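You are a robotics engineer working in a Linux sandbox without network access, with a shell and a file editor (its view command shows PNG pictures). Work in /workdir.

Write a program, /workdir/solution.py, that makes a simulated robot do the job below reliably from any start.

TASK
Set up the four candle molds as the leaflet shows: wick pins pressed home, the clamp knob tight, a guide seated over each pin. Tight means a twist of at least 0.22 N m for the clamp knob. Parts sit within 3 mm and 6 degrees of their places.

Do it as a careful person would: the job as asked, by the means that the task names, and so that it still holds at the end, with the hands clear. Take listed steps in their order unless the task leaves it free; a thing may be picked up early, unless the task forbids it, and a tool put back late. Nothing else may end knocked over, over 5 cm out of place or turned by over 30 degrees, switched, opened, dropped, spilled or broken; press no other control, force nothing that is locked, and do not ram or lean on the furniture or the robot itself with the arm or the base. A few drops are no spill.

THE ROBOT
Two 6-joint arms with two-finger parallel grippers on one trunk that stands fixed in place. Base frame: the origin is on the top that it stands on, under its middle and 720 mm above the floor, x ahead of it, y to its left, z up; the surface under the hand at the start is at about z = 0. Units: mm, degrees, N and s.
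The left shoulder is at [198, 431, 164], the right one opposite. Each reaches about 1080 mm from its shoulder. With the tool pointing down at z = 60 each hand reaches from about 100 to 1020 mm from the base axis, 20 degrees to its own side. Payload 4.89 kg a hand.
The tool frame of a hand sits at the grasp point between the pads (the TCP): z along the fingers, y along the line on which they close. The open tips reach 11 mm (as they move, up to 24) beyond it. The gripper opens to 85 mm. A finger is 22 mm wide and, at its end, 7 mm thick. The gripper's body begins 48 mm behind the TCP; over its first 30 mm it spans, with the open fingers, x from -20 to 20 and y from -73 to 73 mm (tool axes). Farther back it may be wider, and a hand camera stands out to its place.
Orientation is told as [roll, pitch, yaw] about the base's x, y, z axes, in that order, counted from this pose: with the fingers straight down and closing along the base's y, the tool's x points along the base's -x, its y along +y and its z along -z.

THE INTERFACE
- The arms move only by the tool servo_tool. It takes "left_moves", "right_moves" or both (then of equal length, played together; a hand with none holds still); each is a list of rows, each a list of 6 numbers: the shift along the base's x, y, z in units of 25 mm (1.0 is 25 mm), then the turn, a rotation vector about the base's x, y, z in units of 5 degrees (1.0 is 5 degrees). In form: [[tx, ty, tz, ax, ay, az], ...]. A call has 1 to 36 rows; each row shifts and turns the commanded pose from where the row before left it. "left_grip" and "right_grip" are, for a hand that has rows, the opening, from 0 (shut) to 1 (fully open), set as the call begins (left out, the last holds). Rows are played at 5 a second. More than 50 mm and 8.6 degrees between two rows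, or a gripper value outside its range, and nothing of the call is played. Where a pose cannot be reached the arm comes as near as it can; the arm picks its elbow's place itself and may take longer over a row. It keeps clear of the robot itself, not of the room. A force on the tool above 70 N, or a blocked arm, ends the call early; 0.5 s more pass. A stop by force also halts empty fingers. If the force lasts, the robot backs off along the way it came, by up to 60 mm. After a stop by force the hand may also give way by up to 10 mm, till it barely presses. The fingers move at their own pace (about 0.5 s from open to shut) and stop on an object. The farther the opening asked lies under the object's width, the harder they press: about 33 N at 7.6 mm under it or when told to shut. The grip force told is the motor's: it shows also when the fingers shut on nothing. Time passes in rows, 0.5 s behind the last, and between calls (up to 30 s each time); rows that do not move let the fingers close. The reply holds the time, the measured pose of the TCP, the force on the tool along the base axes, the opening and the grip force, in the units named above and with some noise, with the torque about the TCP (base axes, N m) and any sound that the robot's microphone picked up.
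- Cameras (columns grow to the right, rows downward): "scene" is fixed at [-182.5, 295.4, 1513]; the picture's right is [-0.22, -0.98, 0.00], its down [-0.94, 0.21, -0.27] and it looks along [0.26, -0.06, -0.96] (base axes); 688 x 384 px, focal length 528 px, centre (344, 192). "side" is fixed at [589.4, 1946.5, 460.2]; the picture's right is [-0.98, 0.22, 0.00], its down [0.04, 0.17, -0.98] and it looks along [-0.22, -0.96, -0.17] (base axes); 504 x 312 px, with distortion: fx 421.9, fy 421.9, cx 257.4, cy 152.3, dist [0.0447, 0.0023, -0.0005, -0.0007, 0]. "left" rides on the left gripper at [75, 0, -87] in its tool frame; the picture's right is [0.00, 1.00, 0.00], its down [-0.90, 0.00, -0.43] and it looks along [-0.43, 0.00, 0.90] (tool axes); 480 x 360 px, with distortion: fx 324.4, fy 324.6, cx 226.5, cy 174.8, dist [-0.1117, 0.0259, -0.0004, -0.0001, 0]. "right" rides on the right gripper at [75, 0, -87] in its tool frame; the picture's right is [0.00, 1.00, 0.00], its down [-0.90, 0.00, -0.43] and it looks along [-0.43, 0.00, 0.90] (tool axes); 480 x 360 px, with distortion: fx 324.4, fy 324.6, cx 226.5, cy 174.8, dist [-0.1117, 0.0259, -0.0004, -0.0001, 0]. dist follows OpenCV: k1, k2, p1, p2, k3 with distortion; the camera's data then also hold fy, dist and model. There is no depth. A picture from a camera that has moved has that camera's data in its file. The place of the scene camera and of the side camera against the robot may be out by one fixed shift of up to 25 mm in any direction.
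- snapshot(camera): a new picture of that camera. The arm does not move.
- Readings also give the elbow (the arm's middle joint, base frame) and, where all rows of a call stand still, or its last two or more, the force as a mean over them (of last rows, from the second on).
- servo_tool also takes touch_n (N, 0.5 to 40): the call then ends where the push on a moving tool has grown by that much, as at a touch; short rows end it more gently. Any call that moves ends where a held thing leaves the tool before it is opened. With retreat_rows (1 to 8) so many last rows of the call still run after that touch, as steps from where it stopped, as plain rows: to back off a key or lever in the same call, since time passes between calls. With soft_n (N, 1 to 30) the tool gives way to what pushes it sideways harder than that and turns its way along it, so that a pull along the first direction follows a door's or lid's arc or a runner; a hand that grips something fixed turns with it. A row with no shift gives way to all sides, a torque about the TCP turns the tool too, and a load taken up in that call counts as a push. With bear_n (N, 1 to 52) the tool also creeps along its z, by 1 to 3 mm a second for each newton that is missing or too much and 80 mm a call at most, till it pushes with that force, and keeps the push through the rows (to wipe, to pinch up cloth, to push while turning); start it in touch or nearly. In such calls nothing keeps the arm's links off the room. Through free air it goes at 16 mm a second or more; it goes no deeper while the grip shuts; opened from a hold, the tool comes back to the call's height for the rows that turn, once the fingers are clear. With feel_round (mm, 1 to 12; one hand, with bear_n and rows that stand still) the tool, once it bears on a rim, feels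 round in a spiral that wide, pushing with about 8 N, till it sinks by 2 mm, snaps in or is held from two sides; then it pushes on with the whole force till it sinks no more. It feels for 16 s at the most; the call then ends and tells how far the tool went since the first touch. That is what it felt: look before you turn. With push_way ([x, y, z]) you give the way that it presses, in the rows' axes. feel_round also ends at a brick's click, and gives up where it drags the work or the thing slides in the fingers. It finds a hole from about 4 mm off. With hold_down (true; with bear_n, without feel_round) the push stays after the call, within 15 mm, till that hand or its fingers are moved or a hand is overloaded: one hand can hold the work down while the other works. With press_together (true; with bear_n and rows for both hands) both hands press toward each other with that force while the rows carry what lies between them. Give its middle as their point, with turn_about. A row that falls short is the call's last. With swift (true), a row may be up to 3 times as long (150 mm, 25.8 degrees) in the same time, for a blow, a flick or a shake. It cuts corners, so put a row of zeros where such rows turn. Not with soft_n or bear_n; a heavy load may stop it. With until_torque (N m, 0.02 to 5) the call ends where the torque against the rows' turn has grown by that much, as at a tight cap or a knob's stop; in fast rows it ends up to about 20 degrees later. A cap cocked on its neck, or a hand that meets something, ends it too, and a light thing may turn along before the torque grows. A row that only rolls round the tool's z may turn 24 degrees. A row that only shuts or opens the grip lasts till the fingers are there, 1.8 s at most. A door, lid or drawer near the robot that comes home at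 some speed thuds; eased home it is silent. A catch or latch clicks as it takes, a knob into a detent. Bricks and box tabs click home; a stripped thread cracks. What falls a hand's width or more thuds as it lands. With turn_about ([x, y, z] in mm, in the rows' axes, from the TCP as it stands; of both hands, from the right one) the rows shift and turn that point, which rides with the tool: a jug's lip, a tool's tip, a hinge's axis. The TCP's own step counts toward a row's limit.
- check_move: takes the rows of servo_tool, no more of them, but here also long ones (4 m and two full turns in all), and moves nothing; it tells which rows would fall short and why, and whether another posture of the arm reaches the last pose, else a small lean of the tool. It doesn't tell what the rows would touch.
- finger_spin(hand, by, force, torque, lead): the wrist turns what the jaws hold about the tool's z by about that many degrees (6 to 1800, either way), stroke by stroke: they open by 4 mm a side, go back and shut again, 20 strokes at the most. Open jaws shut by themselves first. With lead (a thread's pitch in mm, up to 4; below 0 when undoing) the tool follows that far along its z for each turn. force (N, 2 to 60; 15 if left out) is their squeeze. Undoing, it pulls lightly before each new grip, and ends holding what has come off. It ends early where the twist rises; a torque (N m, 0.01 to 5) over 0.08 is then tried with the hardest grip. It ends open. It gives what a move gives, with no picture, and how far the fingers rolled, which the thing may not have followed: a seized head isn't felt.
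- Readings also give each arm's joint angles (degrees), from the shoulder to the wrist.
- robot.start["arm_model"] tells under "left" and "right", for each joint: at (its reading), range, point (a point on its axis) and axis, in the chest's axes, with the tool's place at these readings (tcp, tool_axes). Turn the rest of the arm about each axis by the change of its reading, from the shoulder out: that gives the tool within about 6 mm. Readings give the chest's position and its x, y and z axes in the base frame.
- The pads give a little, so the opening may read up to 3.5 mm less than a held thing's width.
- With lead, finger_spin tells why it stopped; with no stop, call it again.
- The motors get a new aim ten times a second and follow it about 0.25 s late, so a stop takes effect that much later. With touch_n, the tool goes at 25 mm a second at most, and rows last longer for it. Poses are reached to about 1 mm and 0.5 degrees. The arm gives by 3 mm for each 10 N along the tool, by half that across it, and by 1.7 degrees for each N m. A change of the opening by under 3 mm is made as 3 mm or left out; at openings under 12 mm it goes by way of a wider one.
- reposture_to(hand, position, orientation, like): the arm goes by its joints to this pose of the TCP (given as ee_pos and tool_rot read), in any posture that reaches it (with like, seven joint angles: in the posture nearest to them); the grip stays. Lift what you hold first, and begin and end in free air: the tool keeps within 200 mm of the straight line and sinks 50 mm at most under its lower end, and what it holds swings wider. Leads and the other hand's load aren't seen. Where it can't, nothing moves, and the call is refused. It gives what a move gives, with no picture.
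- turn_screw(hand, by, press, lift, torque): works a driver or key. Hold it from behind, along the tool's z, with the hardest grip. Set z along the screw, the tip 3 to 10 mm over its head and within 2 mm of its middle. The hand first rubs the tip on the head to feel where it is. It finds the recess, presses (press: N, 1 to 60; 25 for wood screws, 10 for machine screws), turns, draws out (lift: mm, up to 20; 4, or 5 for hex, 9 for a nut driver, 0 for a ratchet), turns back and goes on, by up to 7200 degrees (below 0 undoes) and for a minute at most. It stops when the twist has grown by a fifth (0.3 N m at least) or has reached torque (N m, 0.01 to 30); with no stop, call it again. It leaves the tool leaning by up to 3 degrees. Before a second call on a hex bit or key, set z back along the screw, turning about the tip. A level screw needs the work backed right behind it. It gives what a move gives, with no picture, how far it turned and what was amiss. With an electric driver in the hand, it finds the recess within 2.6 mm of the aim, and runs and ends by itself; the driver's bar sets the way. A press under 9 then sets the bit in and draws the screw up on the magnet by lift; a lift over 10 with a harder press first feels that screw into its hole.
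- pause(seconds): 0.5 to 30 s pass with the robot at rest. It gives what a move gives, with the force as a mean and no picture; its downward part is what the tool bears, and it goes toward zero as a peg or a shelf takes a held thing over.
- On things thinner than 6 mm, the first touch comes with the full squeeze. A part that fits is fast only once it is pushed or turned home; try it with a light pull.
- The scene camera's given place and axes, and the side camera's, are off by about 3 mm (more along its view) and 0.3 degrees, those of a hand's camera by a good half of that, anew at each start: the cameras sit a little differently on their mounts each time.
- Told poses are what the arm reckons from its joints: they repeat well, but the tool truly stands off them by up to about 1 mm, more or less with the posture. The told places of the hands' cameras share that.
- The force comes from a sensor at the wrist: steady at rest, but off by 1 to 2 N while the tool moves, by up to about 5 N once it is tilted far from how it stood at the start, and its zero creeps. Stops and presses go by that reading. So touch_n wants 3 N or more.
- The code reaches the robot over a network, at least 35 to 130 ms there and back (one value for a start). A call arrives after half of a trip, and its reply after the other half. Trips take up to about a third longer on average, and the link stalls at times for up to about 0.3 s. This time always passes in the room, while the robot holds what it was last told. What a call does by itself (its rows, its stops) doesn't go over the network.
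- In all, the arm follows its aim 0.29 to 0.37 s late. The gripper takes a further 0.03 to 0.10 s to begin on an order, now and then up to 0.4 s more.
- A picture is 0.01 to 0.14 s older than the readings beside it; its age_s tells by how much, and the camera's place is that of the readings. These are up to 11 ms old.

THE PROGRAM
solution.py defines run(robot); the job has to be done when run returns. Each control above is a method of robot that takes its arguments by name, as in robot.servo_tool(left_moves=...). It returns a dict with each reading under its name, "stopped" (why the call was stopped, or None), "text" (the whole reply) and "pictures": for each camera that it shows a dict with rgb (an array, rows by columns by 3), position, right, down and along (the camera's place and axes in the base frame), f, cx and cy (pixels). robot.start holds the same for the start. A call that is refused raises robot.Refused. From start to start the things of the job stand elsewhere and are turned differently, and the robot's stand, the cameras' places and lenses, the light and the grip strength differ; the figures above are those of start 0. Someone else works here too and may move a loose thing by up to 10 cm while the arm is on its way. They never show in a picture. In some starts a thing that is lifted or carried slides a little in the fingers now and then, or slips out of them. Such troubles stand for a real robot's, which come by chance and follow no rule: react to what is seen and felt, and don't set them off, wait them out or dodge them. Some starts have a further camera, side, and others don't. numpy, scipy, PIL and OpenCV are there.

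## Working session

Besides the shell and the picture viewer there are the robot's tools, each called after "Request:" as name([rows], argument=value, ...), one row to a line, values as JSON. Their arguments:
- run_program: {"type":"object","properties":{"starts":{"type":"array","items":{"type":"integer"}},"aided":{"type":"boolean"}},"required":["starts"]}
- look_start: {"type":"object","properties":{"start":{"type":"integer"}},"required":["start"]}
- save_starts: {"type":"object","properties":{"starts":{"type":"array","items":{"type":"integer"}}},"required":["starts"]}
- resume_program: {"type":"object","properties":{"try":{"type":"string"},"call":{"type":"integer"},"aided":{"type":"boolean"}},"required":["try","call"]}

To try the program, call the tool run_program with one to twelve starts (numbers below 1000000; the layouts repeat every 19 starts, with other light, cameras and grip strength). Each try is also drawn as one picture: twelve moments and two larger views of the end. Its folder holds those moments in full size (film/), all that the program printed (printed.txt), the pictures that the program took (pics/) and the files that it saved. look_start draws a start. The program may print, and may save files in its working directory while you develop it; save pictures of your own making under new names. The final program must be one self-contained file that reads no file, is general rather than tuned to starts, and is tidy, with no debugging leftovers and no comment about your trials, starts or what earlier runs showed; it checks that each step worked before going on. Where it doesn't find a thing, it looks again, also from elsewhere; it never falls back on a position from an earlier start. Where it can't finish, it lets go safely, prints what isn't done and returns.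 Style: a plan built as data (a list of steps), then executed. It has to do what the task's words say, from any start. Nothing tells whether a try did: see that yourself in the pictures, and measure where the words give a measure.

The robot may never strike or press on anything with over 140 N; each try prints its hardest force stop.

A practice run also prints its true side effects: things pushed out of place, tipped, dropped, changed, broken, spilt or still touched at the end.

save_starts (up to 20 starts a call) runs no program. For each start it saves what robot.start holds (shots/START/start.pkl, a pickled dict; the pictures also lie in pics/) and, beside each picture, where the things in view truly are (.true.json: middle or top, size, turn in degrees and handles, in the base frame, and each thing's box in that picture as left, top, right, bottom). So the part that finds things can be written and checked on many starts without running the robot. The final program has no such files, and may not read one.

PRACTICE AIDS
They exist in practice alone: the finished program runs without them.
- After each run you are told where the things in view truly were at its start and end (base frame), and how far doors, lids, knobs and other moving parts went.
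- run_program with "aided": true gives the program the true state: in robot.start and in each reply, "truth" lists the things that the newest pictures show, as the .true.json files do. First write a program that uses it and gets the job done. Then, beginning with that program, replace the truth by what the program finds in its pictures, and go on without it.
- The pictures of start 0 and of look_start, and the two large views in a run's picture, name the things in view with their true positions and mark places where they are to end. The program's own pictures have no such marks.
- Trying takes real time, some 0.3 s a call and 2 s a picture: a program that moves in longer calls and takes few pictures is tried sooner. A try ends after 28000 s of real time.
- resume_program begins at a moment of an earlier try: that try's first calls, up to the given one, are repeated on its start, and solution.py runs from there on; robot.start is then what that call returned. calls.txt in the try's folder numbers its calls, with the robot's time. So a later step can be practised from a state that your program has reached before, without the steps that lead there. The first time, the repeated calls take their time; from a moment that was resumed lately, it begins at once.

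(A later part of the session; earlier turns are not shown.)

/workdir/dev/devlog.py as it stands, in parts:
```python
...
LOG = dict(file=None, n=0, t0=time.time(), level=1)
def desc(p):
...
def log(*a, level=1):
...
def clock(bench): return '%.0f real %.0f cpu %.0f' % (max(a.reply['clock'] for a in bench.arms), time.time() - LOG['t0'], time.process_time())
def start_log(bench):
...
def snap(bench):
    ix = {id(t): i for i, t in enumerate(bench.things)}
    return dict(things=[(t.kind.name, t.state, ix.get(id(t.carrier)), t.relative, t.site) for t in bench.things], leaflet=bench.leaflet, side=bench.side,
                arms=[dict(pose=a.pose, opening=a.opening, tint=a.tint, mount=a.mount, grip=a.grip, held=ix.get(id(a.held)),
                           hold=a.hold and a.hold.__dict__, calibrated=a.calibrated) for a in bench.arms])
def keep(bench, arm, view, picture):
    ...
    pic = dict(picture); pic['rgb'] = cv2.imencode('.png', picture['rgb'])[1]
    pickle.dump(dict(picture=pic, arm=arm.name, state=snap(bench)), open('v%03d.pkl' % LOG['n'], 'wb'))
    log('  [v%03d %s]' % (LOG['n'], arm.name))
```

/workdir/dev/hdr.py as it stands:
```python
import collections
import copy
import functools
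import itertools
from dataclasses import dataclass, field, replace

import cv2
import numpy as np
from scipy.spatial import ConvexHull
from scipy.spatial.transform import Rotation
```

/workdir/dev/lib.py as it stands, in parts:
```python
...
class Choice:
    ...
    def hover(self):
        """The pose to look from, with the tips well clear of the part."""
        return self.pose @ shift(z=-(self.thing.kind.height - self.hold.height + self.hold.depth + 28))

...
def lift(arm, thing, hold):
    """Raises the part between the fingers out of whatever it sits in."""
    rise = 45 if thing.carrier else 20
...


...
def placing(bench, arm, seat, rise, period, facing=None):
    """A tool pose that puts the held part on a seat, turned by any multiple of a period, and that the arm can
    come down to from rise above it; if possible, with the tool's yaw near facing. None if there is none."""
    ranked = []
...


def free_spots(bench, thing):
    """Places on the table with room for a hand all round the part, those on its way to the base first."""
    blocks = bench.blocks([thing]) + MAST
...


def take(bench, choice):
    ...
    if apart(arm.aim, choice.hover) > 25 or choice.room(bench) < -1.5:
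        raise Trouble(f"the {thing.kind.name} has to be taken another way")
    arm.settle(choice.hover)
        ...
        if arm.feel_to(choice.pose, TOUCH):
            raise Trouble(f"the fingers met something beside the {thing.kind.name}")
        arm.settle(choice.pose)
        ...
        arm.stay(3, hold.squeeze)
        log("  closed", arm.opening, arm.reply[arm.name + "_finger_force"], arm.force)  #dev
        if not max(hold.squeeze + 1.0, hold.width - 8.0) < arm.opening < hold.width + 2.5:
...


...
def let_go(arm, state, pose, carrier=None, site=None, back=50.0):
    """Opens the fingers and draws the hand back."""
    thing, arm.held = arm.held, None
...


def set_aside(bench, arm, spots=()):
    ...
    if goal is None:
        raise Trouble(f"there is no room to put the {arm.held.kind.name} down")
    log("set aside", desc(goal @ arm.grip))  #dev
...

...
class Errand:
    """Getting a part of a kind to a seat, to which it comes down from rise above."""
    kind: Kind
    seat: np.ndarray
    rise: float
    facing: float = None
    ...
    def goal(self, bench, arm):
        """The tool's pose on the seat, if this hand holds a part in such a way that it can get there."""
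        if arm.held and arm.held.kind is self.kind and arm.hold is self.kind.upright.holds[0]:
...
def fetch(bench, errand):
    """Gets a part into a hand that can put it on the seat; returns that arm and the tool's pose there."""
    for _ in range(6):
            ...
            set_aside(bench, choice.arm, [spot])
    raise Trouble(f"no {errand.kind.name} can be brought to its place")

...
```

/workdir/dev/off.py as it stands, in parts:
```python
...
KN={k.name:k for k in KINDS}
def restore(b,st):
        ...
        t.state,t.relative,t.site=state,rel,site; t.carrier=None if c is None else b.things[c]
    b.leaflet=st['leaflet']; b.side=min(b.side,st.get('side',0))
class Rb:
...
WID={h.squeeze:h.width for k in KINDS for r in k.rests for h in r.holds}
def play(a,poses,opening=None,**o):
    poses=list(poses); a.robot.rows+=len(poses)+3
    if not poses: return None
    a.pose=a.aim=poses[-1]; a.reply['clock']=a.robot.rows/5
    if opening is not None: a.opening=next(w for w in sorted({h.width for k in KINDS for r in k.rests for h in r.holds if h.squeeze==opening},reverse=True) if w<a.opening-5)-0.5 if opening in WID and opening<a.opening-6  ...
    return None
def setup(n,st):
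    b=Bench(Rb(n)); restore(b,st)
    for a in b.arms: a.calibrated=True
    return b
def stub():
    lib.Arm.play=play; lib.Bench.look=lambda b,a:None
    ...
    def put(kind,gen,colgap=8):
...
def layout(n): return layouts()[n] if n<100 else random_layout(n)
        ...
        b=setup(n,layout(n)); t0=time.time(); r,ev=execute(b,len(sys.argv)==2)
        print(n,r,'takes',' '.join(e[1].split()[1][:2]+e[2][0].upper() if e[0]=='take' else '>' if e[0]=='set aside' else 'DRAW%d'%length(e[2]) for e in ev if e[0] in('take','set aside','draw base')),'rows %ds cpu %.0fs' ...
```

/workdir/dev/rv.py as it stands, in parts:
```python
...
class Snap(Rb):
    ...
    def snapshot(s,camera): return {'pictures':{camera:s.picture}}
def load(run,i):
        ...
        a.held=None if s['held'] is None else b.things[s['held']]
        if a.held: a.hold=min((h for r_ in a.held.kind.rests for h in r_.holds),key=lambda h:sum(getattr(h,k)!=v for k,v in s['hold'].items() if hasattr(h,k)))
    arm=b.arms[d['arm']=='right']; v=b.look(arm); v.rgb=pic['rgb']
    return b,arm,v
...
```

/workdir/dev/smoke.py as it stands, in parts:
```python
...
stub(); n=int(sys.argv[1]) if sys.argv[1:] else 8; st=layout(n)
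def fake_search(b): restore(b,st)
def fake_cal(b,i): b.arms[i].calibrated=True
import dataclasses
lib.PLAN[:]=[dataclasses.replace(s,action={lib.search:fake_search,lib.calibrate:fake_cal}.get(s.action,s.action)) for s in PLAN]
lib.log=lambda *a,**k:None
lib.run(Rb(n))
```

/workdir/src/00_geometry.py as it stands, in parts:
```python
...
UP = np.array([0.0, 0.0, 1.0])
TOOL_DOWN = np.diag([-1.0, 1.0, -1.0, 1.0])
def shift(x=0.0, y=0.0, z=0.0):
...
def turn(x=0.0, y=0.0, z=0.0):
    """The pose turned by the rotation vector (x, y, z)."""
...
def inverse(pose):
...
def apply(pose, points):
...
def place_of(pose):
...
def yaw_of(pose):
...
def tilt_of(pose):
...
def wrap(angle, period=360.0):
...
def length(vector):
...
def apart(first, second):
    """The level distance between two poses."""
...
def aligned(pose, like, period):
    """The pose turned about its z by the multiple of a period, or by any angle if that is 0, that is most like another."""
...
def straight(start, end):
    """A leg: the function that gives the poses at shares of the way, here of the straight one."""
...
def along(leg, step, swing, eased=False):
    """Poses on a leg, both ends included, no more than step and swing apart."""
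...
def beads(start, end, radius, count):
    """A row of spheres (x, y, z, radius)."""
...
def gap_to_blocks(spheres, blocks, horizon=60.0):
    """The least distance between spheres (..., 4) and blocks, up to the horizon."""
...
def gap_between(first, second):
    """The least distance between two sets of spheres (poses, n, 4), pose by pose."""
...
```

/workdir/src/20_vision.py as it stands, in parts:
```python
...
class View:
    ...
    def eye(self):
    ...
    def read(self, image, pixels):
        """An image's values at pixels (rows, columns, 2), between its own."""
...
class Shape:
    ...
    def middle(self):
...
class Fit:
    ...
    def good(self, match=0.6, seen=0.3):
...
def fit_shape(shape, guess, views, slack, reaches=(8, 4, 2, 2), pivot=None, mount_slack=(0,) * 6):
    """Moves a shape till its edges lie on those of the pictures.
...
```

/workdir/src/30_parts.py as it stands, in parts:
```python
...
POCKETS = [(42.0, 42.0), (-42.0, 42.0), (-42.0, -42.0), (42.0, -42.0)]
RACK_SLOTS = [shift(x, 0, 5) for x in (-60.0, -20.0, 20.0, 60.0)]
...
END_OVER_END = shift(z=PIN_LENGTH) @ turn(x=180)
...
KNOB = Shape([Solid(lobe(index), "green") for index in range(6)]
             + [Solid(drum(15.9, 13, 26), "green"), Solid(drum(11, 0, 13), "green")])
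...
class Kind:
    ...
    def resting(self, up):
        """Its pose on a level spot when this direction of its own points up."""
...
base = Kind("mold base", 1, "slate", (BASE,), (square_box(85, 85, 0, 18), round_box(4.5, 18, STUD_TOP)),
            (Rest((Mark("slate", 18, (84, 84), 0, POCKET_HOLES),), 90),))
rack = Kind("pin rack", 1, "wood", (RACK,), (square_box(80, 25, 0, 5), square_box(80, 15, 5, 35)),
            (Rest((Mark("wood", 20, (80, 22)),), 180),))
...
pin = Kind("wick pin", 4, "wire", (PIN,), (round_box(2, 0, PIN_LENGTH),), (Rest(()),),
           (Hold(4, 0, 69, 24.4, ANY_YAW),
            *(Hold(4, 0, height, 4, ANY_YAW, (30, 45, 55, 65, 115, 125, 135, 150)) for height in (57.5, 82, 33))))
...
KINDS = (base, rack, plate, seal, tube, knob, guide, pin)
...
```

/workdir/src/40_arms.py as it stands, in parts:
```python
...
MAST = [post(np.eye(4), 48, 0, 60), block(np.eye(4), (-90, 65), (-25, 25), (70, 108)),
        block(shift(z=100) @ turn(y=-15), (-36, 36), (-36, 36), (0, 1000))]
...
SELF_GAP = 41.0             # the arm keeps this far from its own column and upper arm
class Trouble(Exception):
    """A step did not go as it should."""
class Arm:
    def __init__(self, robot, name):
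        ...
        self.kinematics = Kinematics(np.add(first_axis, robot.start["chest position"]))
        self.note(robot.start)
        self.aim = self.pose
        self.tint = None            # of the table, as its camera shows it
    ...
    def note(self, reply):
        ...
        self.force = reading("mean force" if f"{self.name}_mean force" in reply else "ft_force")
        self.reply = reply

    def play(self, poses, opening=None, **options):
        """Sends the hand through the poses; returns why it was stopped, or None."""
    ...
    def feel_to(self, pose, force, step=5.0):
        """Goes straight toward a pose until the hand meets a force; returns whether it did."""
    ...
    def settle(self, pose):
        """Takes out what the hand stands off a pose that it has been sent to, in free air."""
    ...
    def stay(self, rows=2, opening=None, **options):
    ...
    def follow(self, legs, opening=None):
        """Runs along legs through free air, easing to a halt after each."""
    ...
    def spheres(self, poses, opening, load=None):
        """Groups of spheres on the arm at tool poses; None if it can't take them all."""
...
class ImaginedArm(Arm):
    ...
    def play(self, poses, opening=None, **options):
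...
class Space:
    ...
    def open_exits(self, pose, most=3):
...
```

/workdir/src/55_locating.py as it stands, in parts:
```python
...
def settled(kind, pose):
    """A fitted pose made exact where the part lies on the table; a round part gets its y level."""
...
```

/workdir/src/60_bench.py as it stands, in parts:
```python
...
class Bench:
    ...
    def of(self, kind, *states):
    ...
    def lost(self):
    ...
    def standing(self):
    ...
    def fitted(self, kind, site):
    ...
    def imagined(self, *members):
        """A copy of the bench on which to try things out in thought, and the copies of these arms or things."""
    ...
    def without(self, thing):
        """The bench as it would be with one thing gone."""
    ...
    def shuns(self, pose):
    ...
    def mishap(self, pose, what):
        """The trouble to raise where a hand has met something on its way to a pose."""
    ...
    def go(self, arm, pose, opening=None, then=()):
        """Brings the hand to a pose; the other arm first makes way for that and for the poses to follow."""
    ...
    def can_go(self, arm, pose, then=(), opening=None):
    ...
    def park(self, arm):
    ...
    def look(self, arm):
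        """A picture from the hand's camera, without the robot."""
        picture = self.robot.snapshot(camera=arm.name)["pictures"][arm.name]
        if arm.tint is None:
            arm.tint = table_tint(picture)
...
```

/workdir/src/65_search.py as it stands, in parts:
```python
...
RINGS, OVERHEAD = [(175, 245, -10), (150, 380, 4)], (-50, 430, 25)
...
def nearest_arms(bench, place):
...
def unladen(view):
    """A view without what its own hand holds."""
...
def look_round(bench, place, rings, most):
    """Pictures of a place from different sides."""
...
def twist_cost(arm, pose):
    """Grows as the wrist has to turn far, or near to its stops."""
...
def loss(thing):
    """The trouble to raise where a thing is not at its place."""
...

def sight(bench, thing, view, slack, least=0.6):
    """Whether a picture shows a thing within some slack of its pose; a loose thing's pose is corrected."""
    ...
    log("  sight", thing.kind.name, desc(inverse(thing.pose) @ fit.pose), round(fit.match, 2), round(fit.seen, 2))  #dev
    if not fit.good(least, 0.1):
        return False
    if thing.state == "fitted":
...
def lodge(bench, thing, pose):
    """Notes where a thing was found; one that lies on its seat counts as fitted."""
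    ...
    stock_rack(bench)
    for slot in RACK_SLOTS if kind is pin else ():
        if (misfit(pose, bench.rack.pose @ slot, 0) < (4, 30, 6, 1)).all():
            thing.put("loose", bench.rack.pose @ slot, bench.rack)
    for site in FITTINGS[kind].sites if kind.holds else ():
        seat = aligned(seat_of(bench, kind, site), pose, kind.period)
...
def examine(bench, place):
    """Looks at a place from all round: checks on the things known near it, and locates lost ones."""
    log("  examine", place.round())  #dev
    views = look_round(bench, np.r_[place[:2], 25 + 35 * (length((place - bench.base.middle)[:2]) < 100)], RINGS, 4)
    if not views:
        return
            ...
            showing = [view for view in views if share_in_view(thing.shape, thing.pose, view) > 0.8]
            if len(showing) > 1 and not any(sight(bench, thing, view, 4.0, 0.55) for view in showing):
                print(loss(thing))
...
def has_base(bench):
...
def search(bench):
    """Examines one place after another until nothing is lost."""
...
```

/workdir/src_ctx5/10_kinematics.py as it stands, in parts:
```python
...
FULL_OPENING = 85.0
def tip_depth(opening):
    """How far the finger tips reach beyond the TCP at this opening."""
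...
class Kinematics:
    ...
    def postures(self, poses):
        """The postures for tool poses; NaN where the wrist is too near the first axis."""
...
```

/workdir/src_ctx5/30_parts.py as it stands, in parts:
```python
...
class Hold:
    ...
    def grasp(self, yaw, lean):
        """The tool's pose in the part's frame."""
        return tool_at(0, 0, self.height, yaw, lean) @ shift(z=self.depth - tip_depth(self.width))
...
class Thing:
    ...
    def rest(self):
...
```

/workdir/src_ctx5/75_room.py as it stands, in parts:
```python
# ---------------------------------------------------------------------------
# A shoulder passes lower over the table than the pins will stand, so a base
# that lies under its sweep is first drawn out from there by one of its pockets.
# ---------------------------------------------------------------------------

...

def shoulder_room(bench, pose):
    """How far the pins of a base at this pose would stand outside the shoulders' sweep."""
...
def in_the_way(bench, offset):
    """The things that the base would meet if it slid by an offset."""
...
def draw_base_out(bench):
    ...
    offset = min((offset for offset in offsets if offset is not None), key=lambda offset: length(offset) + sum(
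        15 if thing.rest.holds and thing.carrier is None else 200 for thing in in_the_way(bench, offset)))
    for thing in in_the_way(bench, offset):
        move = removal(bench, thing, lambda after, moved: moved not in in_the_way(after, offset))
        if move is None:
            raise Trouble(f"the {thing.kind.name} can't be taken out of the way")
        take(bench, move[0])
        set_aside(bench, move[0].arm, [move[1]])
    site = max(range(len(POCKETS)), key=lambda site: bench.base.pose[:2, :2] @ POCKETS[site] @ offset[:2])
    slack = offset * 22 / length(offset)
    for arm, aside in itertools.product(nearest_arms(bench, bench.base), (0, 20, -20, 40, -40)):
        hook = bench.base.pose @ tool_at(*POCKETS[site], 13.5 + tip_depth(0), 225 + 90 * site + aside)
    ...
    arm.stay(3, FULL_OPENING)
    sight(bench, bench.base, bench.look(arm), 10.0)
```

```bash
cd /workdir; cat > src/70_handling.py <<'E'
# ---------------------------------------------------------------------------
# Choosing how to take a part and where to put it; taking it and putting it down.
# ---------------------------------------------------------------------------

TOUCH = 6.0                 # N
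WIDE, NARROW = 24.0, 11.0   # by how much the open fingers exceed a part's width
MOST_SLANT = 73.0


@dataclass
class Choice:
    arm: Arm
    thing: Thing
    hold: Hold
    grasp: np.ndarray       # the tool's pose in the part's frame
    up: np.ndarray          # the part's own direction that is to point up when it is put down
    opening: float

    @property
    def pose(self):
        return self.thing.pose @ self.grasp

    @property
    def hover(self):
        """The pose to look from, with the tips well clear of the part."""
        nearest = apply(inverse(self.grasp), self.thing.kind.shape.corners)[:, 2].min()
        return self.pose @ shift(z=nearest - tip_depth(self.hold.width) - 28)

    def room(self, bench):
        """The room that the hand has to spare as it closes, and on its way in."""
        closed = bench.space(self.arm, self.hold.width, [self.thing]).room(self.pose, near=True)
        if closed < 0:
            return closed
        way_in = along(straight(self.hover, self.pose), 15, 5)
        return bench.space(self.arm, self.opening, [self.thing]).room(way_in, near=True)


def slants(grasps, ups):
    """How awkward grasps are while these directions point up; one with the camera underneath counts for more."""
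    camera, closing, fingers = np.degrees(np.arcsin(np.einsum("nij,ni->jn", grasps[:, :3, :3], ups).clip(-1, 1)))
    return (90 + fingers) * np.where(camera < -8, 1.3, 1.0) + abs(closing)


def raised(kind, hold, grasp, ups):
    """The grasp with the tips kept above the part's underside, whichever of these directions points up."""
    for up in ups:
        lack = (kind.shape.corners @ up).min() + 2 - (apply(grasp, hold.tips) @ up).min()
        way = up - grasp[:3, 1] * (up @ grasp[:3, 1])
        grasp = shift(*max(lack, 0.0) * way / (way @ up)) @ grasp
    return grasp


def grips(thing, holds, upright):
    """Groups of (hold, grasp, up) by which a part can be taken as it lies and be put down upright, or else on its
    side; those with the steepest tool first."""
    groups, now = collections.defaultdict(list), thing.pose[2, :3]
    for index, hold in enumerate(holds):
        backs = -hold.grasps[:, :3, 2]
        if upright:
            ups = np.outer(np.sign(backs[:, 2]) if thing.kind is pin else np.ones(len(backs)), UP)
        else:
            ups = backs * (1, 1, 0) / (length(backs[:, :2])[:, None] + 1e-9)
        worst = np.maximum(slants(hold.grasps, np.tile(now, (len(ups), 1))), slants(hold.grasps, ups))
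        for slant, grasp, up in zip(*(values[worst < MOST_SLANT] for values in (worst, hold.grasps, ups))):
            groups[round(slant / 10), index].append((grasp, up))
    for (_, index), group in sorted(groups.items()):
        hold = holds[index]
        clear = [(raised(thing.kind, hold, grasp, (now, up)), grasp, up) for grasp, up in group]
        yield [(hold, new, up) for new, old, up in clear if length(place_of(new) - place_of(old)) < 12.5]


def choices(bench, arm, thing, holds, upright):
    """Ways for this arm to take a part with room for the hand, the best few of each group."""
    for group in grips(thing, holds, upright):
        ranked = []
        for hold, grasp, up in group:
            for extra in () if bench.shuns(thing.pose @ grasp) else (WIDE, NARROW):
                choice = Choice(arm, thing, hold, grasp, up, min(FULL_OPENING, hold.width + extra))
                room = choice.room(bench)
                if room >= 0:
                    ranked.append((twist_cost(arm, choice.pose) - min(room, 12) - extra, choice))
                    break
        yield from (choice for _, choice in sorted(ranked, key=lambda entry: entry[0])[:3])


def seize(arm, choice):
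    """Notes that the fingers hold the part, which they have brought to their middle."""
    thing = choice.thing
    arm.held, arm.hold, arm.grip, arm.snapped = thing, choice.hold, inverse(arm.pose) @ thing.pose, False
    arm.grip[1, 3] = inverse(choice.grasp)[1, 3]
    arm.attitude = thing.kind.resting(choice.up)
    if thing.kind is pin and choice.up[2] < 0:
        arm.grip, arm.attitude = arm.grip @ END_OVER_END, np.eye(4)
    thing.put("held", thing.pose)


def lift(arm, choice):
    """Raises the part between the fingers out of whatever it sits in."""
    rise = 45 if choice.thing.carrier else 20
    seize(arm, choice)
    arm.follow([straight(arm.aim, shift(z=rise) @ arm.aim)])


def grasps(bench, thing, holds, most, upright=True):
    """The ways to take a part that an arm can get to and away from, each with the bench and the arm as they would
    then be."""
    for arm in nearest_arms(bench, thing.middle):
        for choice in itertools.islice(choices(bench, arm, thing, holds, upright), most):
            laden, hand, part = bench.imagined(arm, thing)
            try:
                laden.go(hand, choice.hover, choice.opening, [choice.pose])
            except NoWay:
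                continue
            hand.play([choice.pose], choice.hold.width)
            lift(hand, replace(choice, thing=part))
            if laden.space(hand, other_at=laden.other(hand).aim).open_exits(hand.aim, 1):
                yield choice, laden, hand


def placing(bench, arm, seat, rise, period, facing=None):
    """A tool pose that puts the held part on a seat, turned by any multiple of a period, and that the arm can
    come down to from rise above it; if possible, with the tool's yaw near facing. None if there is none."""
    ranked, tool = [], arm.attitude @ inverse(arm.grip)
    for angle in range(0, 360, period or 15):
        if not period and facing is not None:
            angle += facing - yaw_of(seat @ tool @ TOOL_DOWN)
        pose = seat @ turn(z=angle) @ tool
        if np.isfinite(arm.kinematics.postures(pose)).all() and not bench.shuns(pose):
            aside = 0 if facing is None else abs(wrap(yaw_of(pose @ TOOL_DOWN) - facing))
            ranked.append((twist_cost(arm, pose) + aside / 8, pose))
    space = bench.space(arm, arm.hold.width + NARROW + 2)
    clear = (pose for _, pose in sorted(ranked, key=lambda entry: entry[0])
             if space.room(along(straight(shift(z=2) @ pose, shift(z=rise) @ pose), 15, 5), near=True) >= 0)
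    return next((pose for pose in itertools.islice(clear, 3) if bench.can_go(arm, shift(z=rise) @ pose, [pose])), None)


def free_spots(bench, thing):
    """Places on the table with room for a hand all round the part, those on its way to the base first."""
    blocks = bench.blocks([thing]) + MAST
    radius = length(thing.kind.spheres(np.eye(4))[:, :2]).max()
    spots = [shift(x, y) for x in range(150, 540, 15) for y in range(-480, 490, 15)]
    taken = [thing.pose, *bench.shunned]
    for spot in sorted(spots, key=lambda spot: apart(spot, thing.pose) + 0.5 * apart(spot, bench.base.pose)):
        if (min(apart(spot, shift(*arm.kinematics.shoulder)) for arm in bench.arms) > 290
                and apart(spot, bench.base.pose) > 165 + radius and min(apart(spot, other) for other in taken) > 70
                and gap_to_blocks(beads(place_of(spot), place_of(spot) + 100 * UP, radius, 5), blocks) > 32):
            taken.append(spot)
            yield spot


def close_on(bench, choice):
    """Closes the fingers on a part, looking at it from above and again when they are round it."""
    arm, thing, hold = choice.arm, choice.thing, choice.hold
    seen = thing.carrier or thing
    log("take", thing.kind.name, arm.name, desc(choice.pose @ TOOL_DOWN), thing.kind.holds.index(hold), choice.opening, choice.up.round(1), arm.reply["clock"])  #dev
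    bench.go(arm, choice.hover, choice.opening, [choice.pose])
    if not sight(bench, seen, bench.look(arm), 8.0):
        raise loss(seen)
    if apart(arm.aim, choice.hover) > 25 or choice.room(bench) < -1.5:
        raise Trouble(f"the {thing.kind.name} has to be taken another way")
    arm.settle(choice.hover)
    try:
        if arm.feel_to(choice.pose, TOUCH):
            raise bench.mishap(choice.pose, f"the fingers met something beside the {thing.kind.name}")
        arm.settle(choice.pose)
        if not sight(bench, seen, bench.look(arm), 2.5):
            raise loss(seen)
        arm.settle(choice.pose)
        if thing.kind is pin and tilt_of(thing.pose) > 60:
            arm.feel_to(shift(z=-4) @ arm.aim, 4.0, 1.0)
        arm.stay(3, hold.squeeze)
        log("  closed", arm.opening, arm.reply[arm.name + "_finger_force"], arm.force, desc(arm.pose @ TOOL_DOWN))  #dev
        if not max(hold.squeeze + 1.0, hold.width - 8.0) < arm.opening < hold.width + 2.5:
            raise loss(thing)
    except Trouble:
        arm.stay(3, choice.opening)
        arm.follow([straight(arm.aim, choice.hover)])
        raise


def take(bench, choice):
    close_on(bench, choice)
    lift(choice.arm, choice)


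def check_grip(arm, view):
    """Corrects, from a picture, how the part sits in the fingers: a little aside, or else slid and swung."""
    kind = arm.held.kind
    if kind is pin:
        return
    shape, pose = kind.shapes[0], arm.pose @ arm.grip
    if kind is seal:
        shape = shape.moved(inverse(arm.grip) @ np.diag([1, min(1, (arm.opening + 1.5) / 54), 1, 1]) @ arm.grip)
    pads = arm.pose @ shift(z=tip_depth(arm.opening) - arm.hold.depth)
    across, twist = float(kind is not tube), 2.0 * (kind.period > 0)
    fit = fit_shape(shape, pose, [view], (2, across, 0, 0, 0, twist), (4, 2, 2), pads)
    log("  in hand", desc(inverse(pads) @ fit.pose @ inverse(pose) @ pads), round(fit.match, 2), arm.opening)  #dev
    if not fit.good(0.5) or length(kind.middle(fit.pose) - kind.middle(pose)) > 2:
        slid = [fit_shape(shape, shift(z=-drop) @ pose, [view], (0.1, across, 4, 0, 6, twist), (10, 6, 3, 2, 2),
                          shift(z=-drop) @ pads) for drop in (0, 7, 14)]
        fit = max([*slid, replace(fit, match=fit.match - 0.08)], key=lambda fit: fit.match)
        log("  SLID", desc(inverse(pads) @ fit.pose @ inverse(pose) @ pads), [round(fit.match, 2) for fit in slid])  #dev
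    if fit.good(0.42):
        arm.grip = inverse(arm.pose) @ fit.pose


def let_go(arm, state, pose, carrier=None, site=None, back=50.0):
    """Opens the fingers and draws the hand back."""
    thing, arm.held = arm.held, None
    thing.put(state, pose, carrier, site)
    arm.stay(3, arm.hold.width + NARROW + 2)
    arm.follow([straight(arm.aim, arm.aim @ shift(z=-back))])


def set_aside(bench, arm, spots=()):
    """Puts the held part on one of these spots, or else on any free one; unless it stands, it has to be found again."""
    spots = itertools.chain(spots, itertools.islice(free_spots(bench, arm.held), 15))
    goal = next((goal for goal in (placing(bench, arm, spot, 25, 0) for spot in spots) if goal is not None), None)
    if goal is None:
        raise Trouble(f"there is no room to put the {arm.held.kind.name} down")
    log("set aside", desc(goal @ arm.grip), desc(goal @ TOOL_DOWN))  #dev
    bench.go(arm, shift(z=25) @ goal, then=[goal])
    arm.feel_to(shift(z=-5) @ goal, 4.0, 2.0)
    pose = arm.pose @ arm.grip
    log("  put at", desc(pose))  #dev
    if tilt_of(pose) < 5 and abs(pose[2, 3]) < 4 and arm.held.kind is not pin:
        let_go(arm, "loose", shift(*place_of(pose)[:2]) @ turn(z=yaw_of(pose)))
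    else:
        let_go(arm, "lost", pose)


def removal(bench, thing, helps=lambda after, moved: True):
    """A way to take a part and a spot to put it on, such that the bench would then be one that helps.

    The part is stood upright; one that is upside down is first laid on its side.
    """
    upright, verdicts = tilt_of(thing.pose) < 125, {}
    spots = list(itertools.islice(free_spots(bench, thing), 12))
    for choice, laden, hand in grasps(bench, thing, thing.kind.holds, 12, upright):
        for index, spot in enumerate(spots):
            if verdicts.get(index, True) and placing(laden, hand, spot, 25, 0) is not None:
                after, moved = bench.imagined(thing)
                moved.put("loose", spot @ hand.attitude)
                verdicts[index] = helps(after, moved)
                if verdicts[index]:
                    return choice, spot
    return None


def carry_out(bench, choice, spot=None):
    """Takes a part and, if a spot is given, puts it there."""
    take(bench, choice)
    if spot is not None:
        choice.thing.moved = True
        set_aside(bench, choice.arm, [spot])


@dataclass
class Errand:
    """Getting a part of a kind to a seat, to which it comes down from rise above.

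    Each of its plans gives the first move toward that, as a choice and a spot, or None.
    """
    kind: Kind
    seat: np.ndarray
    rise: float
    facing: float = None

    @property
    def holds(self):
        return self.kind.holds if self.kind is pin else self.kind.holds[:1]

    def parts(self, bench):
        return sorted(bench.of(self.kind, "loose"), key=lambda thing: length((thing.middle - place_of(self.seat))[:2]))

    def goal(self, bench, arm):
        """The tool's pose on the seat, if this hand holds a part in such a way that it can get there."""
        if arm.held and any(arm.hold is hold for hold in self.holds):
            return placing(bench, arm, self.seat, self.rise, self.kind.period, self.facing)
        return None

    def direct(self, bench, things=None):
        """Takes a part such that it can go straight to the seat."""
        for thing in things or self.parts(bench):
            ready = self.kind is pin or tilt_of(thing.pose) < 3
            for choice, laden, hand in grasps(bench, thing, self.holds, 3 * len(self.holds)) if ready else ():
                if self.goal(laden, hand) is not None:
                    return choice, None
        return None

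    def relayed(self, bench):
        """Moves a part to where it can be taken directly, or lays one that is upside down on its side."""
        def helps(after, moved):
            return tilt_of(moved.pose) > 45 or self.direct(after, [moved])

        things = [] if self.kind is pin else self.parts(bench)
        return next(filter(None, (removal(bench, thing, helps) for thing in things)), None)

    def cleared(self, bench):
        """Moves something that is in the way of either of these."""
        def nearness(other):
            return min([apart(other.pose, self.seat) - 80]
                       + [length(other.middle - thing.middle) for thing in self.parts(bench) if thing is not other])

        others = sorted((thing for thing in bench.standing() if is_portable(thing)), key=nearness)[:6]
        for solved in (self.direct, self.relayed):
            for other in others:
                move = solved(bench.without(other)) and removal(bench, other, lambda after, _: solved(after))
                if move:
                    return move
        return next(filter(None, (removal(bench, other) for other in others if not other.moved)), None)


def is_portable(thing):
    return thing.state == "loose" and thing.kind.holds and thing.kind is not pin


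def fetch(bench, errand):
    """Gets a part into a hand that can put it on the seat; returns that arm and the tool's pose there."""
    for _ in range(8):
        for arm in bench.arms:
            goal = errand.goal(bench, arm)
            if goal is not None:
                return arm, goal
            if arm.held:
                set_aside(bench, arm)
        if bench.lost():
            search(bench)
        move = errand.direct(bench) or errand.relayed(bench) or errand.cleared(bench)
        if move is None:
            break
        carry_out(bench, *move)
    raise Trouble(f"no {errand.kind.name} can be brought to its place")
E
python3 - <<'E'
p='/workdir/src/75_room.py'; s=open(p).read()
def rep(a,b):
    global s
    assert s.count(a)==1,(a,s.count(a))
    s=s.replace(a,b)
rep('''# A shoulder passes lower over the table than the pins will stand, so a base
# that lies under its sweep is first drawn out from there by one of its pockets.
''','''# Making room. A shoulder passes lower over the table than the pins will stand,
# so a base that lies under its sweep is first drawn out by one of its pockets.
''')
rep('''def shoulder_room(''','''def move_away(bench, thing, *helps):
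    move = removal(bench, thing, *helps) if is_portable(thing) else None
    if move is None:
        raise Trouble(f"the {thing.kind.name} can't be taken out of the way")
    carry_out(bench, *move)


def on_base(bench):
    """What has fallen on the base, but for pins, which go from there straight to their seats."""
    def reach(thing):
        return np.abs(apply(inverse(bench.base.pose) @ thing.pose, thing.kind.shape.corners)[:, :2]).max(1).min()

    return [thing for thing in bench.standing() if is_portable(thing) and has_base(bench) and reach(thing) < 78]


def is_base_clear(bench):
    return not on_base(bench)


def clear_base(bench):
    move_away(bench, max(on_base(bench), key=lambda thing: thing.middle[2]))


def shoulder_room(''')
rep('''        15 if thing.rest.holds and thing.carrier is None else 200 for thing in in_the_way(bench, offset)))
    for thing in in_the_way(bench, offset):
        move = removal(bench, thing, lambda after, moved: moved not in in_the_way(after, offset))
        if move is None:
            raise Trouble(f"the {thing.kind.name} can't be taken out of the way")
        take(bench, move[0])
        set_aside(bench, move[0].arm, [move[1]])
''','''        15 if is_portable(thing) else 200 for thing in in_the_way(bench, offset)))
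    for thing in in_the_way(bench, offset):
        move_away(bench, thing, lambda after, moved: moved not in in_the_way(after, offset))
''')
rep('nearest_arms(bench, bench.base)','nearest_arms(bench, bench.base.middle)')
rep('''    sight(bench, bench.base, bench.look(arm), 10.0)''','''    if not sight(bench, bench.base, bench.look(arm), 10.0):
        raise loss(bench.base)''')
open(p,'w').write(s)

p='/workdir/src/40_arms.py'; s=open(p).read()
rep('''        self.note(robot.start)
''','''        self.snapped = False        # whether something was heard to snap home since it last took a thing
        self.note(robot.start)
''')
rep('''        self.reply = reply
''','''        self.snapped |= any(line.startswith("heard") and "snap" in line for line in reply["text"].splitlines())
        self.reply = reply
''')
open(p,'w').write(s)

p='/workdir/src/65_search.py'; s=open(p).read()
rep('''    views = look_round(bench, np.r_[place[:2], 25 + 35 * (length((place - bench.base.middle)[:2]) < 100)], RINGS, 4)
''','''    among_pins = bench.of(pin, "fitted") and length((place - bench.base.middle)[:2]) < 100
    views = look_round(bench, np.r_[place[:2], 70 if among_pins else 25], RINGS, 4)
''')
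rep('''    for slot in RACK_SLOTS if kind is pin else ():''','''    for slot in RACK_SLOTS if kind is pin and bench.rack.state == "loose" else ():''')
rep('''    for site in FITTINGS[kind].sites if kind.holds else ():''','''    for site in FITTINGS[kind].sites if kind.holds and has_base(bench) else ():''')
rep('''def sight(bench, thing, view, slack, least=0.6):''','''def sight(bench, thing, view, slack):''')
rep('''    if not fit.good(least, 0.1):
        return False''','''    if not fit.good(0.55 if tilt_of(thing.pose) < 3 and thing is not bench.base else 0.45, 0.1):
        return False''')
rep('sight(bench, thing, view, 4.0, 0.55)','sight(bench, thing, view, 4.0)')
open(p,'w').write(s)
E
cat > src/80_fitting.py <<'E'
# ---------------------------------------------------------------------------
# Fitting the parts. Heights are those of a part's underside over the table.
# ---------------------------------------------------------------------------

KNOB_TORQUE, THREAD_PITCH = 0.4, 1.25   # N m, mm
KNOB_TRAVEL = 4.0                       # a tight knob has gone down the stud by more than this
HARDEST_PUSH = 50.0                     # N
SITES = tuple(range(len(POCKETS)))


def leave(bench, arm, seat, site):
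    """Lets go of a part on its seat, and checks in a picture that it has stayed there."""
    thing = arm.held
    let_go(arm, "fitted", seat, bench.base, site, 65)
    if not sight(bench, thing, bench.look(arm), 3.0):
        raise loss(thing)


def press_home(bench, arm, seat, site):
    """Pushes a pin with the palm till it has snapped in; one that is held at a slant is only left standing."""
    thing, by_palm = arm.held, arm.hold is pin.holds[0]
    if by_palm and not arm.snapped:
        arm.feel_to(shift(z=-25) @ arm.aim, HARDEST_PUSH, 1.5)
    log("  snapped", arm.snapped, desc(inverse(seat) @ arm.pose @ arm.grip))  #dev
    thing.fast = by_palm
    let_go(arm, "fitted", seat, bench.base, site, 80)
    if not by_palm:
        bench.doubts.append(place_of(seat))
        thing.put("lost", seat)


def screw_down(bench, arm, seat, site):
    """Turns the knob till it has twice withstood the torque, and checks that it has gone down the stud."""
    thing, arm.held, tight = arm.held, None, 0
    thing.put("fitted", seat_of(bench, knob, site) @ shift(z=-7), bench.base, site)
    for _ in range(7):
        arm.note(bench.robot.finger_spin(hand=arm.name, by=1080, force=20, torque=KNOB_TORQUE, lead=THREAD_PITCH))
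        arm.aim = arm.pose
        log("  spun", arm.reply["fingers rolled"], arm.reply["strokes"], round(arm.pose[2, 3], 1), arm.reply["stopped"], arm.reply["clock"])  #dev
        tight += "torque" in (arm.reply["stopped"] or "")
        if tight == 2:
            break
    arm.follow([straight(arm.aim, shift(z=65) @ arm.aim)])
    view = bench.look(arm)
    fits = [fit_shape(KNOB, thing.pose @ turn(z=yaw), [view], (0.1, 0.1, 5, 0, 0, 10)) for yaw in (0, 20, 40)]
    fit = max(fits, key=lambda fit: fit.match)
    log("  knob", desc(inverse(bench.base.pose) @ fit.pose), fit.match)  #dev
    if not fit.good(0.5):
        raise loss(thing)
    thing.put("fitted", fit.pose, bench.base, site)
    thing.fast = tight == 2 and fit.pose[2, 3] < FITTINGS[knob].seat - KNOB_TRAVEL


@dataclass(frozen=True)
class Fitting:
    sites: tuple
    seat: float         # where it is lowered to
    entry: float        # where it meets what it has to go into or over
    approach: float     # where it is brought in and looked at
    push: float         # N
    allowance: float    # how far above its seat it may come to a stop
    leeway: tuple       # the misfit within which one that is found there counts as being on its seat
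    finish: callable


FITTINGS = {seal: Fitting(SITES, 12, 18, 32, 8, 3.5, (2.5, 2, 2.5, 1), leave),
            pin: Fitting(SITES, 16, 35, 55, 35, 2.0, (5, 22, 8, 1), press_home),
            tube: Fitting(SITES, 26, 35, 150, 8, 3.5, (2.5, 2.5, 3, 1), leave),
            plate: Fitting((None,), 91, 124, 150, 6, 3.0, (2.5, 2.5, 2, 3), leave),
            knob: Fitting((None,), 120.5, 124, 150, 6, 1.8, (2.5, 11, 6, 31), screw_down),
            guide: Fitting(SITES, 93.5, 132, 156, 6, 3.0, (2.5, 2.5, 4, 5), leave)}
SLANTED_PIN_FITTING = replace(FITTINGS[pin], push=11, allowance=14)


def seat_of(bench, kind, site):
    """A part's pose when it is home; a guide lies square to the line from the stud."""
    if site is None:
        return bench.base.pose @ shift(z=FITTINGS[kind].seat)
    return bench.base.pose @ shift(*POCKETS[site], FITTINGS[kind].seat) @ turn(z=135 + 90 * site)


def lower(arm, seat):
    """Brings the held part down onto its seat, feeling for the way in where it catches; returns whether it did."""
    def above():
        return arm.pose[2, 3] - goal[2, 3]

    kind, goal = arm.held.kind, seat @ inverse(arm.grip)
    fitting = FITTINGS[kind] if arm.hold is kind.holds[0] else SLANTED_PIN_FITTING
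    over = shift(z=fitting.entry - fitting.seat + 4) @ goal
    if arm.pose[2, 3] > over[2, 3]:
        arm.settle(shift(z=above()) @ goal)
        if not arm.feel_to(over, TOUCH):
            arm.settle(over)
    for attempt in range(4):
        touched = arm.feel_to(shift(z=-above() - 4 - 0.35 * fitting.push) @ arm.aim, fitting.push, 1.5)
        log("  lowered", round(above(), 1), touched, (place_of(arm.pose) - place_of(goal))[:2].round(1), arm.force, arm.opening)  #dev
        if above() < fitting.allowance:
            return True
        if attempt == 1 and kind.period:
            arm.play([arm.aim @ turn(z=angle) for angle in (0, 1, 2, 1, 0, -1, -2, -1, 0, 0)], bear_n=5)
        else:
            arm.stay(10, bear_n=max(8, 1.3 * fitting.push), feel_round=4, push_way=[0, 0, -1])
        log("  felt", round(above(), 1), (place_of(arm.pose) - place_of(goal))[:2].round(1), arm.force, arm.reply["stopped"])  #dev
        arm.aim = arm.pose
        arm.settle(shift(z=1 + 0.3 * max(0.0, arm.force[2])) @ arm.pose)
    arm.follow([straight(arm.aim, shift(z=fitting.approach - fitting.seat - above()) @ arm.aim)])
    return False


def bring_home(bench, arm, site):
    """Lowers the held part and finishes its fitting; one that does not go home is put down to be taken anew."""
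    kind = arm.held.kind
    seat = aligned(seat_of(bench, kind, site), arm.pose @ arm.grip, kind.period)
    bench.reviewed = False
    if not lower(arm, seat):
        bench.doubts.append(place_of(seat))
        if kind is not pin:
            set_aside(bench, arm)
        raise Trouble(f"the {kind.name} does not go home")
    FITTINGS[kind].finish(bench, arm, seat, site)


def is_fitted(bench, kind, site):
    return bench.fitted(kind, site) is not None


def fit_part(bench, kind, site):
    """Fetches a part and puts it on its seat, with the camera on the outer side."""
    facing = None if site is None else yaw_of(bench.base.pose) + 225 + 90 * site
    errand = Errand(kind, seat_of(bench, kind, site), FITTINGS[kind].approach - FITTINGS[kind].seat, facing)
    arm, goal = fetch(bench, errand)
    bench.go(arm, shift(z=errand.rise) @ goal, then=[goal])
    view = bench.look(arm)
    check_grip(arm, view)
    if not sight(bench, bench.base, unladen(view), 4.0):
        raise loss(bench.base)
    bring_home(bench, arm, site)


def is_fast(bench, kind, site):
    return is_fitted(bench, kind, site) and bench.fitted(kind, site).fast


def fasten(bench, kind, site):
    """Takes hold again of a pin or the knob that stands at its place but is not home, and finishes its fitting."""
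    thing = bench.fitted(kind, site)
    if kind is pin:
        thing.put("fitted", shift(z=FITTINGS[pin].entry - FITTINGS[pin].seat) @ seat_of(bench, pin, site), bench.base, site)
    for choice, *_ in grasps(bench, thing, kind.holds[:1], 3):
        close_on(bench, choice)
        seize(choice.arm, choice)
        return bring_home(bench, choice.arm, site)
    raise Trouble(f"no hand can get at the {kind.name}")


def is_reviewed(bench):
    return bench.reviewed


def review(bench):
    """Looks at the finished molds from all round."""
    examine(bench, bench.base.middle)
    bench.reviewed = True
E
cat > src/90_plan.py <<'E'
# ---------------------------------------------------------------------------
# The plan. The first step that is not done is always the one worked on, so
# whatever is lost or undone on the way is taken up again.
# ---------------------------------------------------------------------------

@dataclass(frozen=True)
class Step:
    title: str
    is_done: callable
    action: callable
    arguments: tuple = ()
    tries: int = 6


def fitting_steps(kind, verb, fastening=None):
    """The steps for all parts of a kind: each is put in its place and, if need be, made fast."""
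    for site in FITTINGS[kind].sites:
        name = f"the {kind.name}" if site is None else f"{kind.name} {site + 1}"
        yield Step(f"{verb} {name}", is_fitted, fit_part, (kind, site))
        if fastening:
            yield Step(f"{fastening} {name}", is_fast, fasten, (kind, site), tries=3)


PLAN = [
    Step("look over the table", is_surveyed, survey, tries=2),
    Step("find the mold base", has_base, search, tries=2),
    Step("check the right camera", is_calibrated, calibrate, (1,)),
    Step("check the left camera", is_calibrated, calibrate, (0,)),
    Step("find what is lost", all_found, search, tries=2),
    Step("clear the mold base", is_base_clear, clear_base),
    Step("draw the mold base clear of the shoulders", has_room, draw_base_out, tries=3),
    *fitting_steps(seal, "seat"),
    *fitting_steps(pin, "insert", "press home"),
    *fitting_steps(tube, "stand"),
    *fitting_steps(plate, "lay on"),
    *fitting_steps(knob, "put on", "tighten"),
    *fitting_steps(guide, "seat"),
    Step("look the molds over", is_reviewed, review, tries=2),
]


def open_steps(bench):
    return [step for step in PLAN if not step.is_done(bench, *step.arguments)]


def clear_hands(bench):
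    """Puts down whatever is still held, and takes both hands away."""
    for arm in bench.arms:
        try:
            if arm.held:
                set_aside(bench, arm)
            bench.park(arm)
        except (Trouble, bench.robot.Refused) as trouble:
            print(f"The {arm.name} hand is not clear: {trouble}")


def run(robot):
    bench, failures = Bench(robot), collections.Counter()
    start_log(bench)  #dev
    while (steps := open_steps(bench)) and failures[steps[0]] < steps[0].tries:
        step = steps[0]
        log("==", step.title, clock(bench))  #dev
        try:
            step.action(bench, *step.arguments)
            if not step.is_done(bench, *step.arguments):
                raise Trouble("not done yet")
        except (Trouble, robot.Refused) as trouble:
            failures[step] += 1
            print(f"{step.title}: {trouble}")
    clear_hands(bench)
    print("Not done: " + "; ".join(step.title for step in steps) if steps else "The four molds are set up.")
E
python3 - <<'E'
p='/workdir/dev/devlog.py'; s=open(p).read()
s=s.replace("leaflet=bench.leaflet, side=bench.side,","leaflet=bench.leaflet, side=bench.side, span=bench.span,")
s=s.replace("hold=a.hold and a.hold.__dict__,","hold=a.hold and {k: v for k, v in a.hold.__dict__.items() if k != 'grasps'},")
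s=s.replace("pickle.dump(dict(picture=pic, arm=arm.name, state=snap(bench))","pickle.dump(dict(picture=pic, arm=arm.name, state=snap(bench), truth=LOG.get('truth'))")
open(p,'w').write(s)
p='/workdir/src/60_bench.py'; s=open(p).read()
s=s.replace('''        picture = self.robot.snapshot(camera=arm.name)["pictures"][arm.name]
''','''        reply = self.robot.snapshot(camera=arm.name)
        LOG["truth"] = reply.get("truth")  #dev
        picture = reply["pictures"][arm.name]
''')
open(p,'w').write(s)
p='/workdir/dev/off.py'; s=open(p).read()
a=s.index('WID='); b=s.index('def setup')
s=s[:a]+'''def play(a,poses,opening=None,**o):
    poses=list(poses); a.robot.rows+=len(poses)+3
    if not poses: return None
    a.pose=a.aim=poses[-1]; a.reply['clock']=a.robot.rows/5
    if opening is not None:
        h=sys._getframe(2).f_locals.get('hold') if sys._getframe(2).f_code.co_name=='close_on' else None
        a.opening=h.width-0.5 if h and opening==h.squeeze else opening
    return None
'''+s[b:]
a=s.index('def stub'); b=s.index('LEAF=')
s=s[:a]+'''def fake_search(b):
    b.doubts.clear()
    for t in b.lost(): lodge(b,t,settled(t.kind,shift(z=0 if t.kind is pin and tilt_of(t.pose)<10 else -apply(t.pose,t.kind.shape.corners)[:,2].min())@t.pose))
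def stub():
    lib.Arm.play=play; lib.Bench.look=lambda b,a:None
    lib.sight=lambda *a:True; lib.check_grip=lambda *a:None; lib.unladen=lambda v:v; lib.examine=lambda *a:None; lib.search=fake_search
    def sd(b,arm,seat,site):
        t,arm.held=arm.held,None; t.put('fitted',shift(z=-7)@seat,b.base); t.fast=True; arm.opening=51; arm.follow([straight(arm.aim,shift(z=65)@arm.aim)])
    FITTINGS[knob]=replace(FITTINGS[knob],finish=sd)
    def ph(b,arm,seat,site): arm.snapped=True; press_home(b,arm,seat,site)
    FITTINGS[pin]=replace(FITTINGS[pin],finish=ph)
def execute(b,verbose=False,until=None):
    ev=[]; fails=collections.Counter()
    lib.log=lambda *a,**k:(ev.append(a),verbose and print(*a))
    while (st:=[s for s in open_steps(b) if s.action not in (survey,calibrate)]):
        s=st[0]
        if until and until(s): break
        try:
            (fake_search if s.action is search else s.action)(b,*s.arguments)
            if not s.is_done(b,*s.arguments): raise Trouble('not yet')
        except Trouble as e:
            fails[s]+=1
            if str(e)!='not yet' or fails[s]>2: return 'FAIL %s: %s'%(s.title,e),ev
    return 'ok',ev
def brief(ev): return ' '.join(e[1].split()[1][:2]+e[2][0].upper()+('%d'%e[4] if e[4] else '')+('n' if e[5]-KN[e[1]].holds[e[4]].width<12 else '') if e[0]=='take' else '>' if e[0]=='set aside' else 'DRAW%d'%length(e[2]) for e in ev if e[0] in('take','set aside','draw base'))
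'''+s[b:]
a=s.index("        print(n,r,'takes'")
s=s[:a]+"        print(n,r,brief(ev),'rows %ds cpu %.0fs'%(b.robot.rows/5,time.time()-t0),flush=True)\n"
s=s.replace("b.side=min(b.side,st.get('side',0))","b.side=min(b.side,st.get('side',0)); b.span=st.get('span',(-900,900))")
open(p,'w').write(s)
p='/workdir/dev/rv.py'; s=open(p).read()
s=s.replace("(h for r_ in a.held.kind.rests for h in r_.holds)","a.held.kind.holds").replace("v.rgb=pic['rgb']","v.rgb=pic['rgb']; v.truth=d.get('truth')")
open(p,'w').write(s)
E
dev/build.sh; cd dev; export OMP_NUM_THREADS=1; (timeout 560 python3 off.py 0 1 2 3 4 14 > /tmp/o1.txt 2>&1 & timeout 560 python3 off.py 5 6 7 8 9 > /tmp/o2.txt 2>&1; wait); cat /tmp/o1.txt /tmp/o2.txt
```

```text
0 ok seR seL seL1 > seL seL1 > seL piL piR piR piR tuL tuL tuL tuL1 > tuL plR1 > plR knL guR guL guR guR rows 858s cpu 21s
1 ok seL seL seR seL1 > seL piR piR piR piR tuL tuL tuL tuL plR1 > plR knR guR guL guR guR rows 780s cpu 20s
2 ok seL seR seL seL1 > seL piR piR piR piR tuL tuL tuL1 > tuL tuL1 > tuL plR knL guL guR guR guR2 > guR rows 811s cpu 23s
3 ok seL seR seL seL1 > seL piR piR piR piR tuL tuL tuL tuL plL knR guL guR guR guR rows 756s cpu 32s
4 FAIL seat pin guide 4: no pin guide can be brought to its place seR seL seL seL1 > seL piL piL piR piR tuL tuR tuL tuL plR1 > plR knL guL guL guR rows 716s cpu 17s
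14 ok seL seR seL seL piR piR piR piR tuL tuR tuL tuR1 > tuL plR1 > plL knR guR guR guR1 > guR guR2 > guR rows 891s cpu 22s
5 ok seL seL seL1 > seL tuL > seL1 > seL piL piL piR piR tuL tuL tuL tuL1 > tuL plR1 > plR knL guL guR guR2 > guL guL2 > guL rows 933s cpu 41s
6 ok seR seR seL seL1 > seL piL piR piR piR tuL tuL tuL tuL1 > tuL plR knL guL guL guR guL2 > guL rows 798s cpu 18s
7 ok DRAW32 seL seR seL seL1 > seL piL piL piR piR tuL tuL tuL tuL1 > tuL plR1 > plR knL guL guR guL2 > guL guL2 > guL rows 913s cpu 25s
8 ok seL seL seL1 > seL seL1 > seL piR1 piL piR1 piR piR1 piR piR tuL tuL tuL tuL plR1 > plR knR guR guR guR guR rows 815s cpu 20s
9 ok seL seL seL tuL > seL1 > seL piL piL piR piR tuL tuL tuL1 > tuL tuL1 > tuL plR1 > plR knL guL guL guL guR2n > guR rows 838s cpu 42s
```

```bash
cd /workdir; python3 - <<'E'
p='/workdir/src/70_handling.py'; s=open(p).read()
def rep(a,b):
    global s
    assert s.count(a)==1,(a,s.count(a))
    s=s.replace(a,b)
rep('''    @property
    def holds(self):
        return self.kind.holds if self.kind is pin else self.kind.holds[:1]

''','')
rep('''        if arm.held and any(arm.hold is hold for hold in self.holds):''','''        if arm.held and arm.held.kind is self.kind and (arm.hold is self.kind.holds[0] or self.kind is pin):''')
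rep('''        """Takes a part such that it can go straight to the seat."""
        for thing in things or self.parts(bench):
            ready = self.kind is pin or tilt_of(thing.pose) < 3
            for choice, laden, hand in grasps(bench, thing, self.holds, 3 * len(self.holds)) if ready else ():
''','''        """Takes a part such that it can go straight to the seat; only a pin may be held at a slant for that."""
        things = things or self.parts(bench)
        options = [(thing, self.kind.holds[:1], 3) for thing in things if tilt_of(thing.pose) < 3]
        options += [(thing, self.kind.holds[1:], 12) for thing in things if self.kind is pin]
        for option in sorted(options, key=lambda option: option[0].carrier is not None):
            for choice, laden, hand in grasps(bench, *option):
''')
open(p,'w').write(s)
E
dev/build.sh; cat > dev/why.py <<'E'
# why can't a thing be taken?
from off import *
def parts(sp,poses):
    g=sp.arm.spheres(poses,sp.opening,sp.load)
    if g is None:
        P=sp.arm.kinematics.postures(np.reshape(poses,(-1,4,4))); return 'joints' if np.isfinite(P).all() else 'axis'
    hand=g['hand']; front=np.concatenate([hand,g['wrist']],1); limbs=np.concatenate([g['upper arm'],g['forearm'],g['wrist']],1); trunk=np.concatenate([g['column'],g['upper arm']],1)
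    d=dict(table=10*(hand[...,2]-hand[...,3]).min(),hand=gap_to_blocks(hand,sp.blocks)-2,limbs=gap_to_blocks(limbs,sp.blocks)-8,mast=gap_to_blocks(np.concatenate([hand,limbs],1),MAST)-6,self=gap_between(front,trunk)-SELF_GAP,fore=gap_between(g['forearm'],g['column'])-SELF_GAP,other=gap_between(np.concatenate([hand,limbs],1),sp.other)-SELF_GAP)
    return '+'.join(k for k,v in d.items() if v<0) or 'ok'
def why(b,t,upright=True):
    print(t.kind.name,desc(t.pose),'near',[(o.kind.name,o.middle[:2].round()) for o in b.standing() if o is not t and o.carrier is None and apart(o.pose,t.pose)<200],'leaflet',desc(b.leaflet))
    for arm in b.arms:
        c=collections.Counter()
        for g in grips(t,t.kind.holds,upright):
            for hold,grasp,up in g:
                ch=Choice(arm,t,hold,grasp,up,hold.width+NARROW)
                r=parts(b.space(arm,ch.opening,[t]),along(straight(ch.hover,ch.pose),15,5))
                if r=='ok' and not b.can_go(arm,ch.hover,[ch.pose],ch.opening): r='noway'
                c[r]+=1
        print(' ',arm.name,dict(c))
if __name__=='__main__':
    stub(); n=int(sys.argv[1]); b=setup(n,layout(n)); r,ev=execute(b); print(r)
    k=next(k for k in KINDS if k.name in r.split(':')[1])
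    for t in b.of(k,'loose'): why(b,t)
E
cd dev; OMP_NUM_THREADS=1 python3 why.py 4
```

```text
FAIL seat pin guide 4: no pin guide can be brought to its place
pin guide (535.7 -22.6 0.0 | 0.0 0.0 127.7) near [] leaflet (500.0 200.0 0.0 | 0.0 27.7 0.0)
  left {'hand': 19, 'hand+limbs': 18, 'joints': 6, 'table+hand+limbs': 2, 'table+hand': 1}
  right {'hand': 24, 'joints': 10, 'hand+limbs': 9, 'table+hand': 2, 'table+hand+limbs': 1}
```

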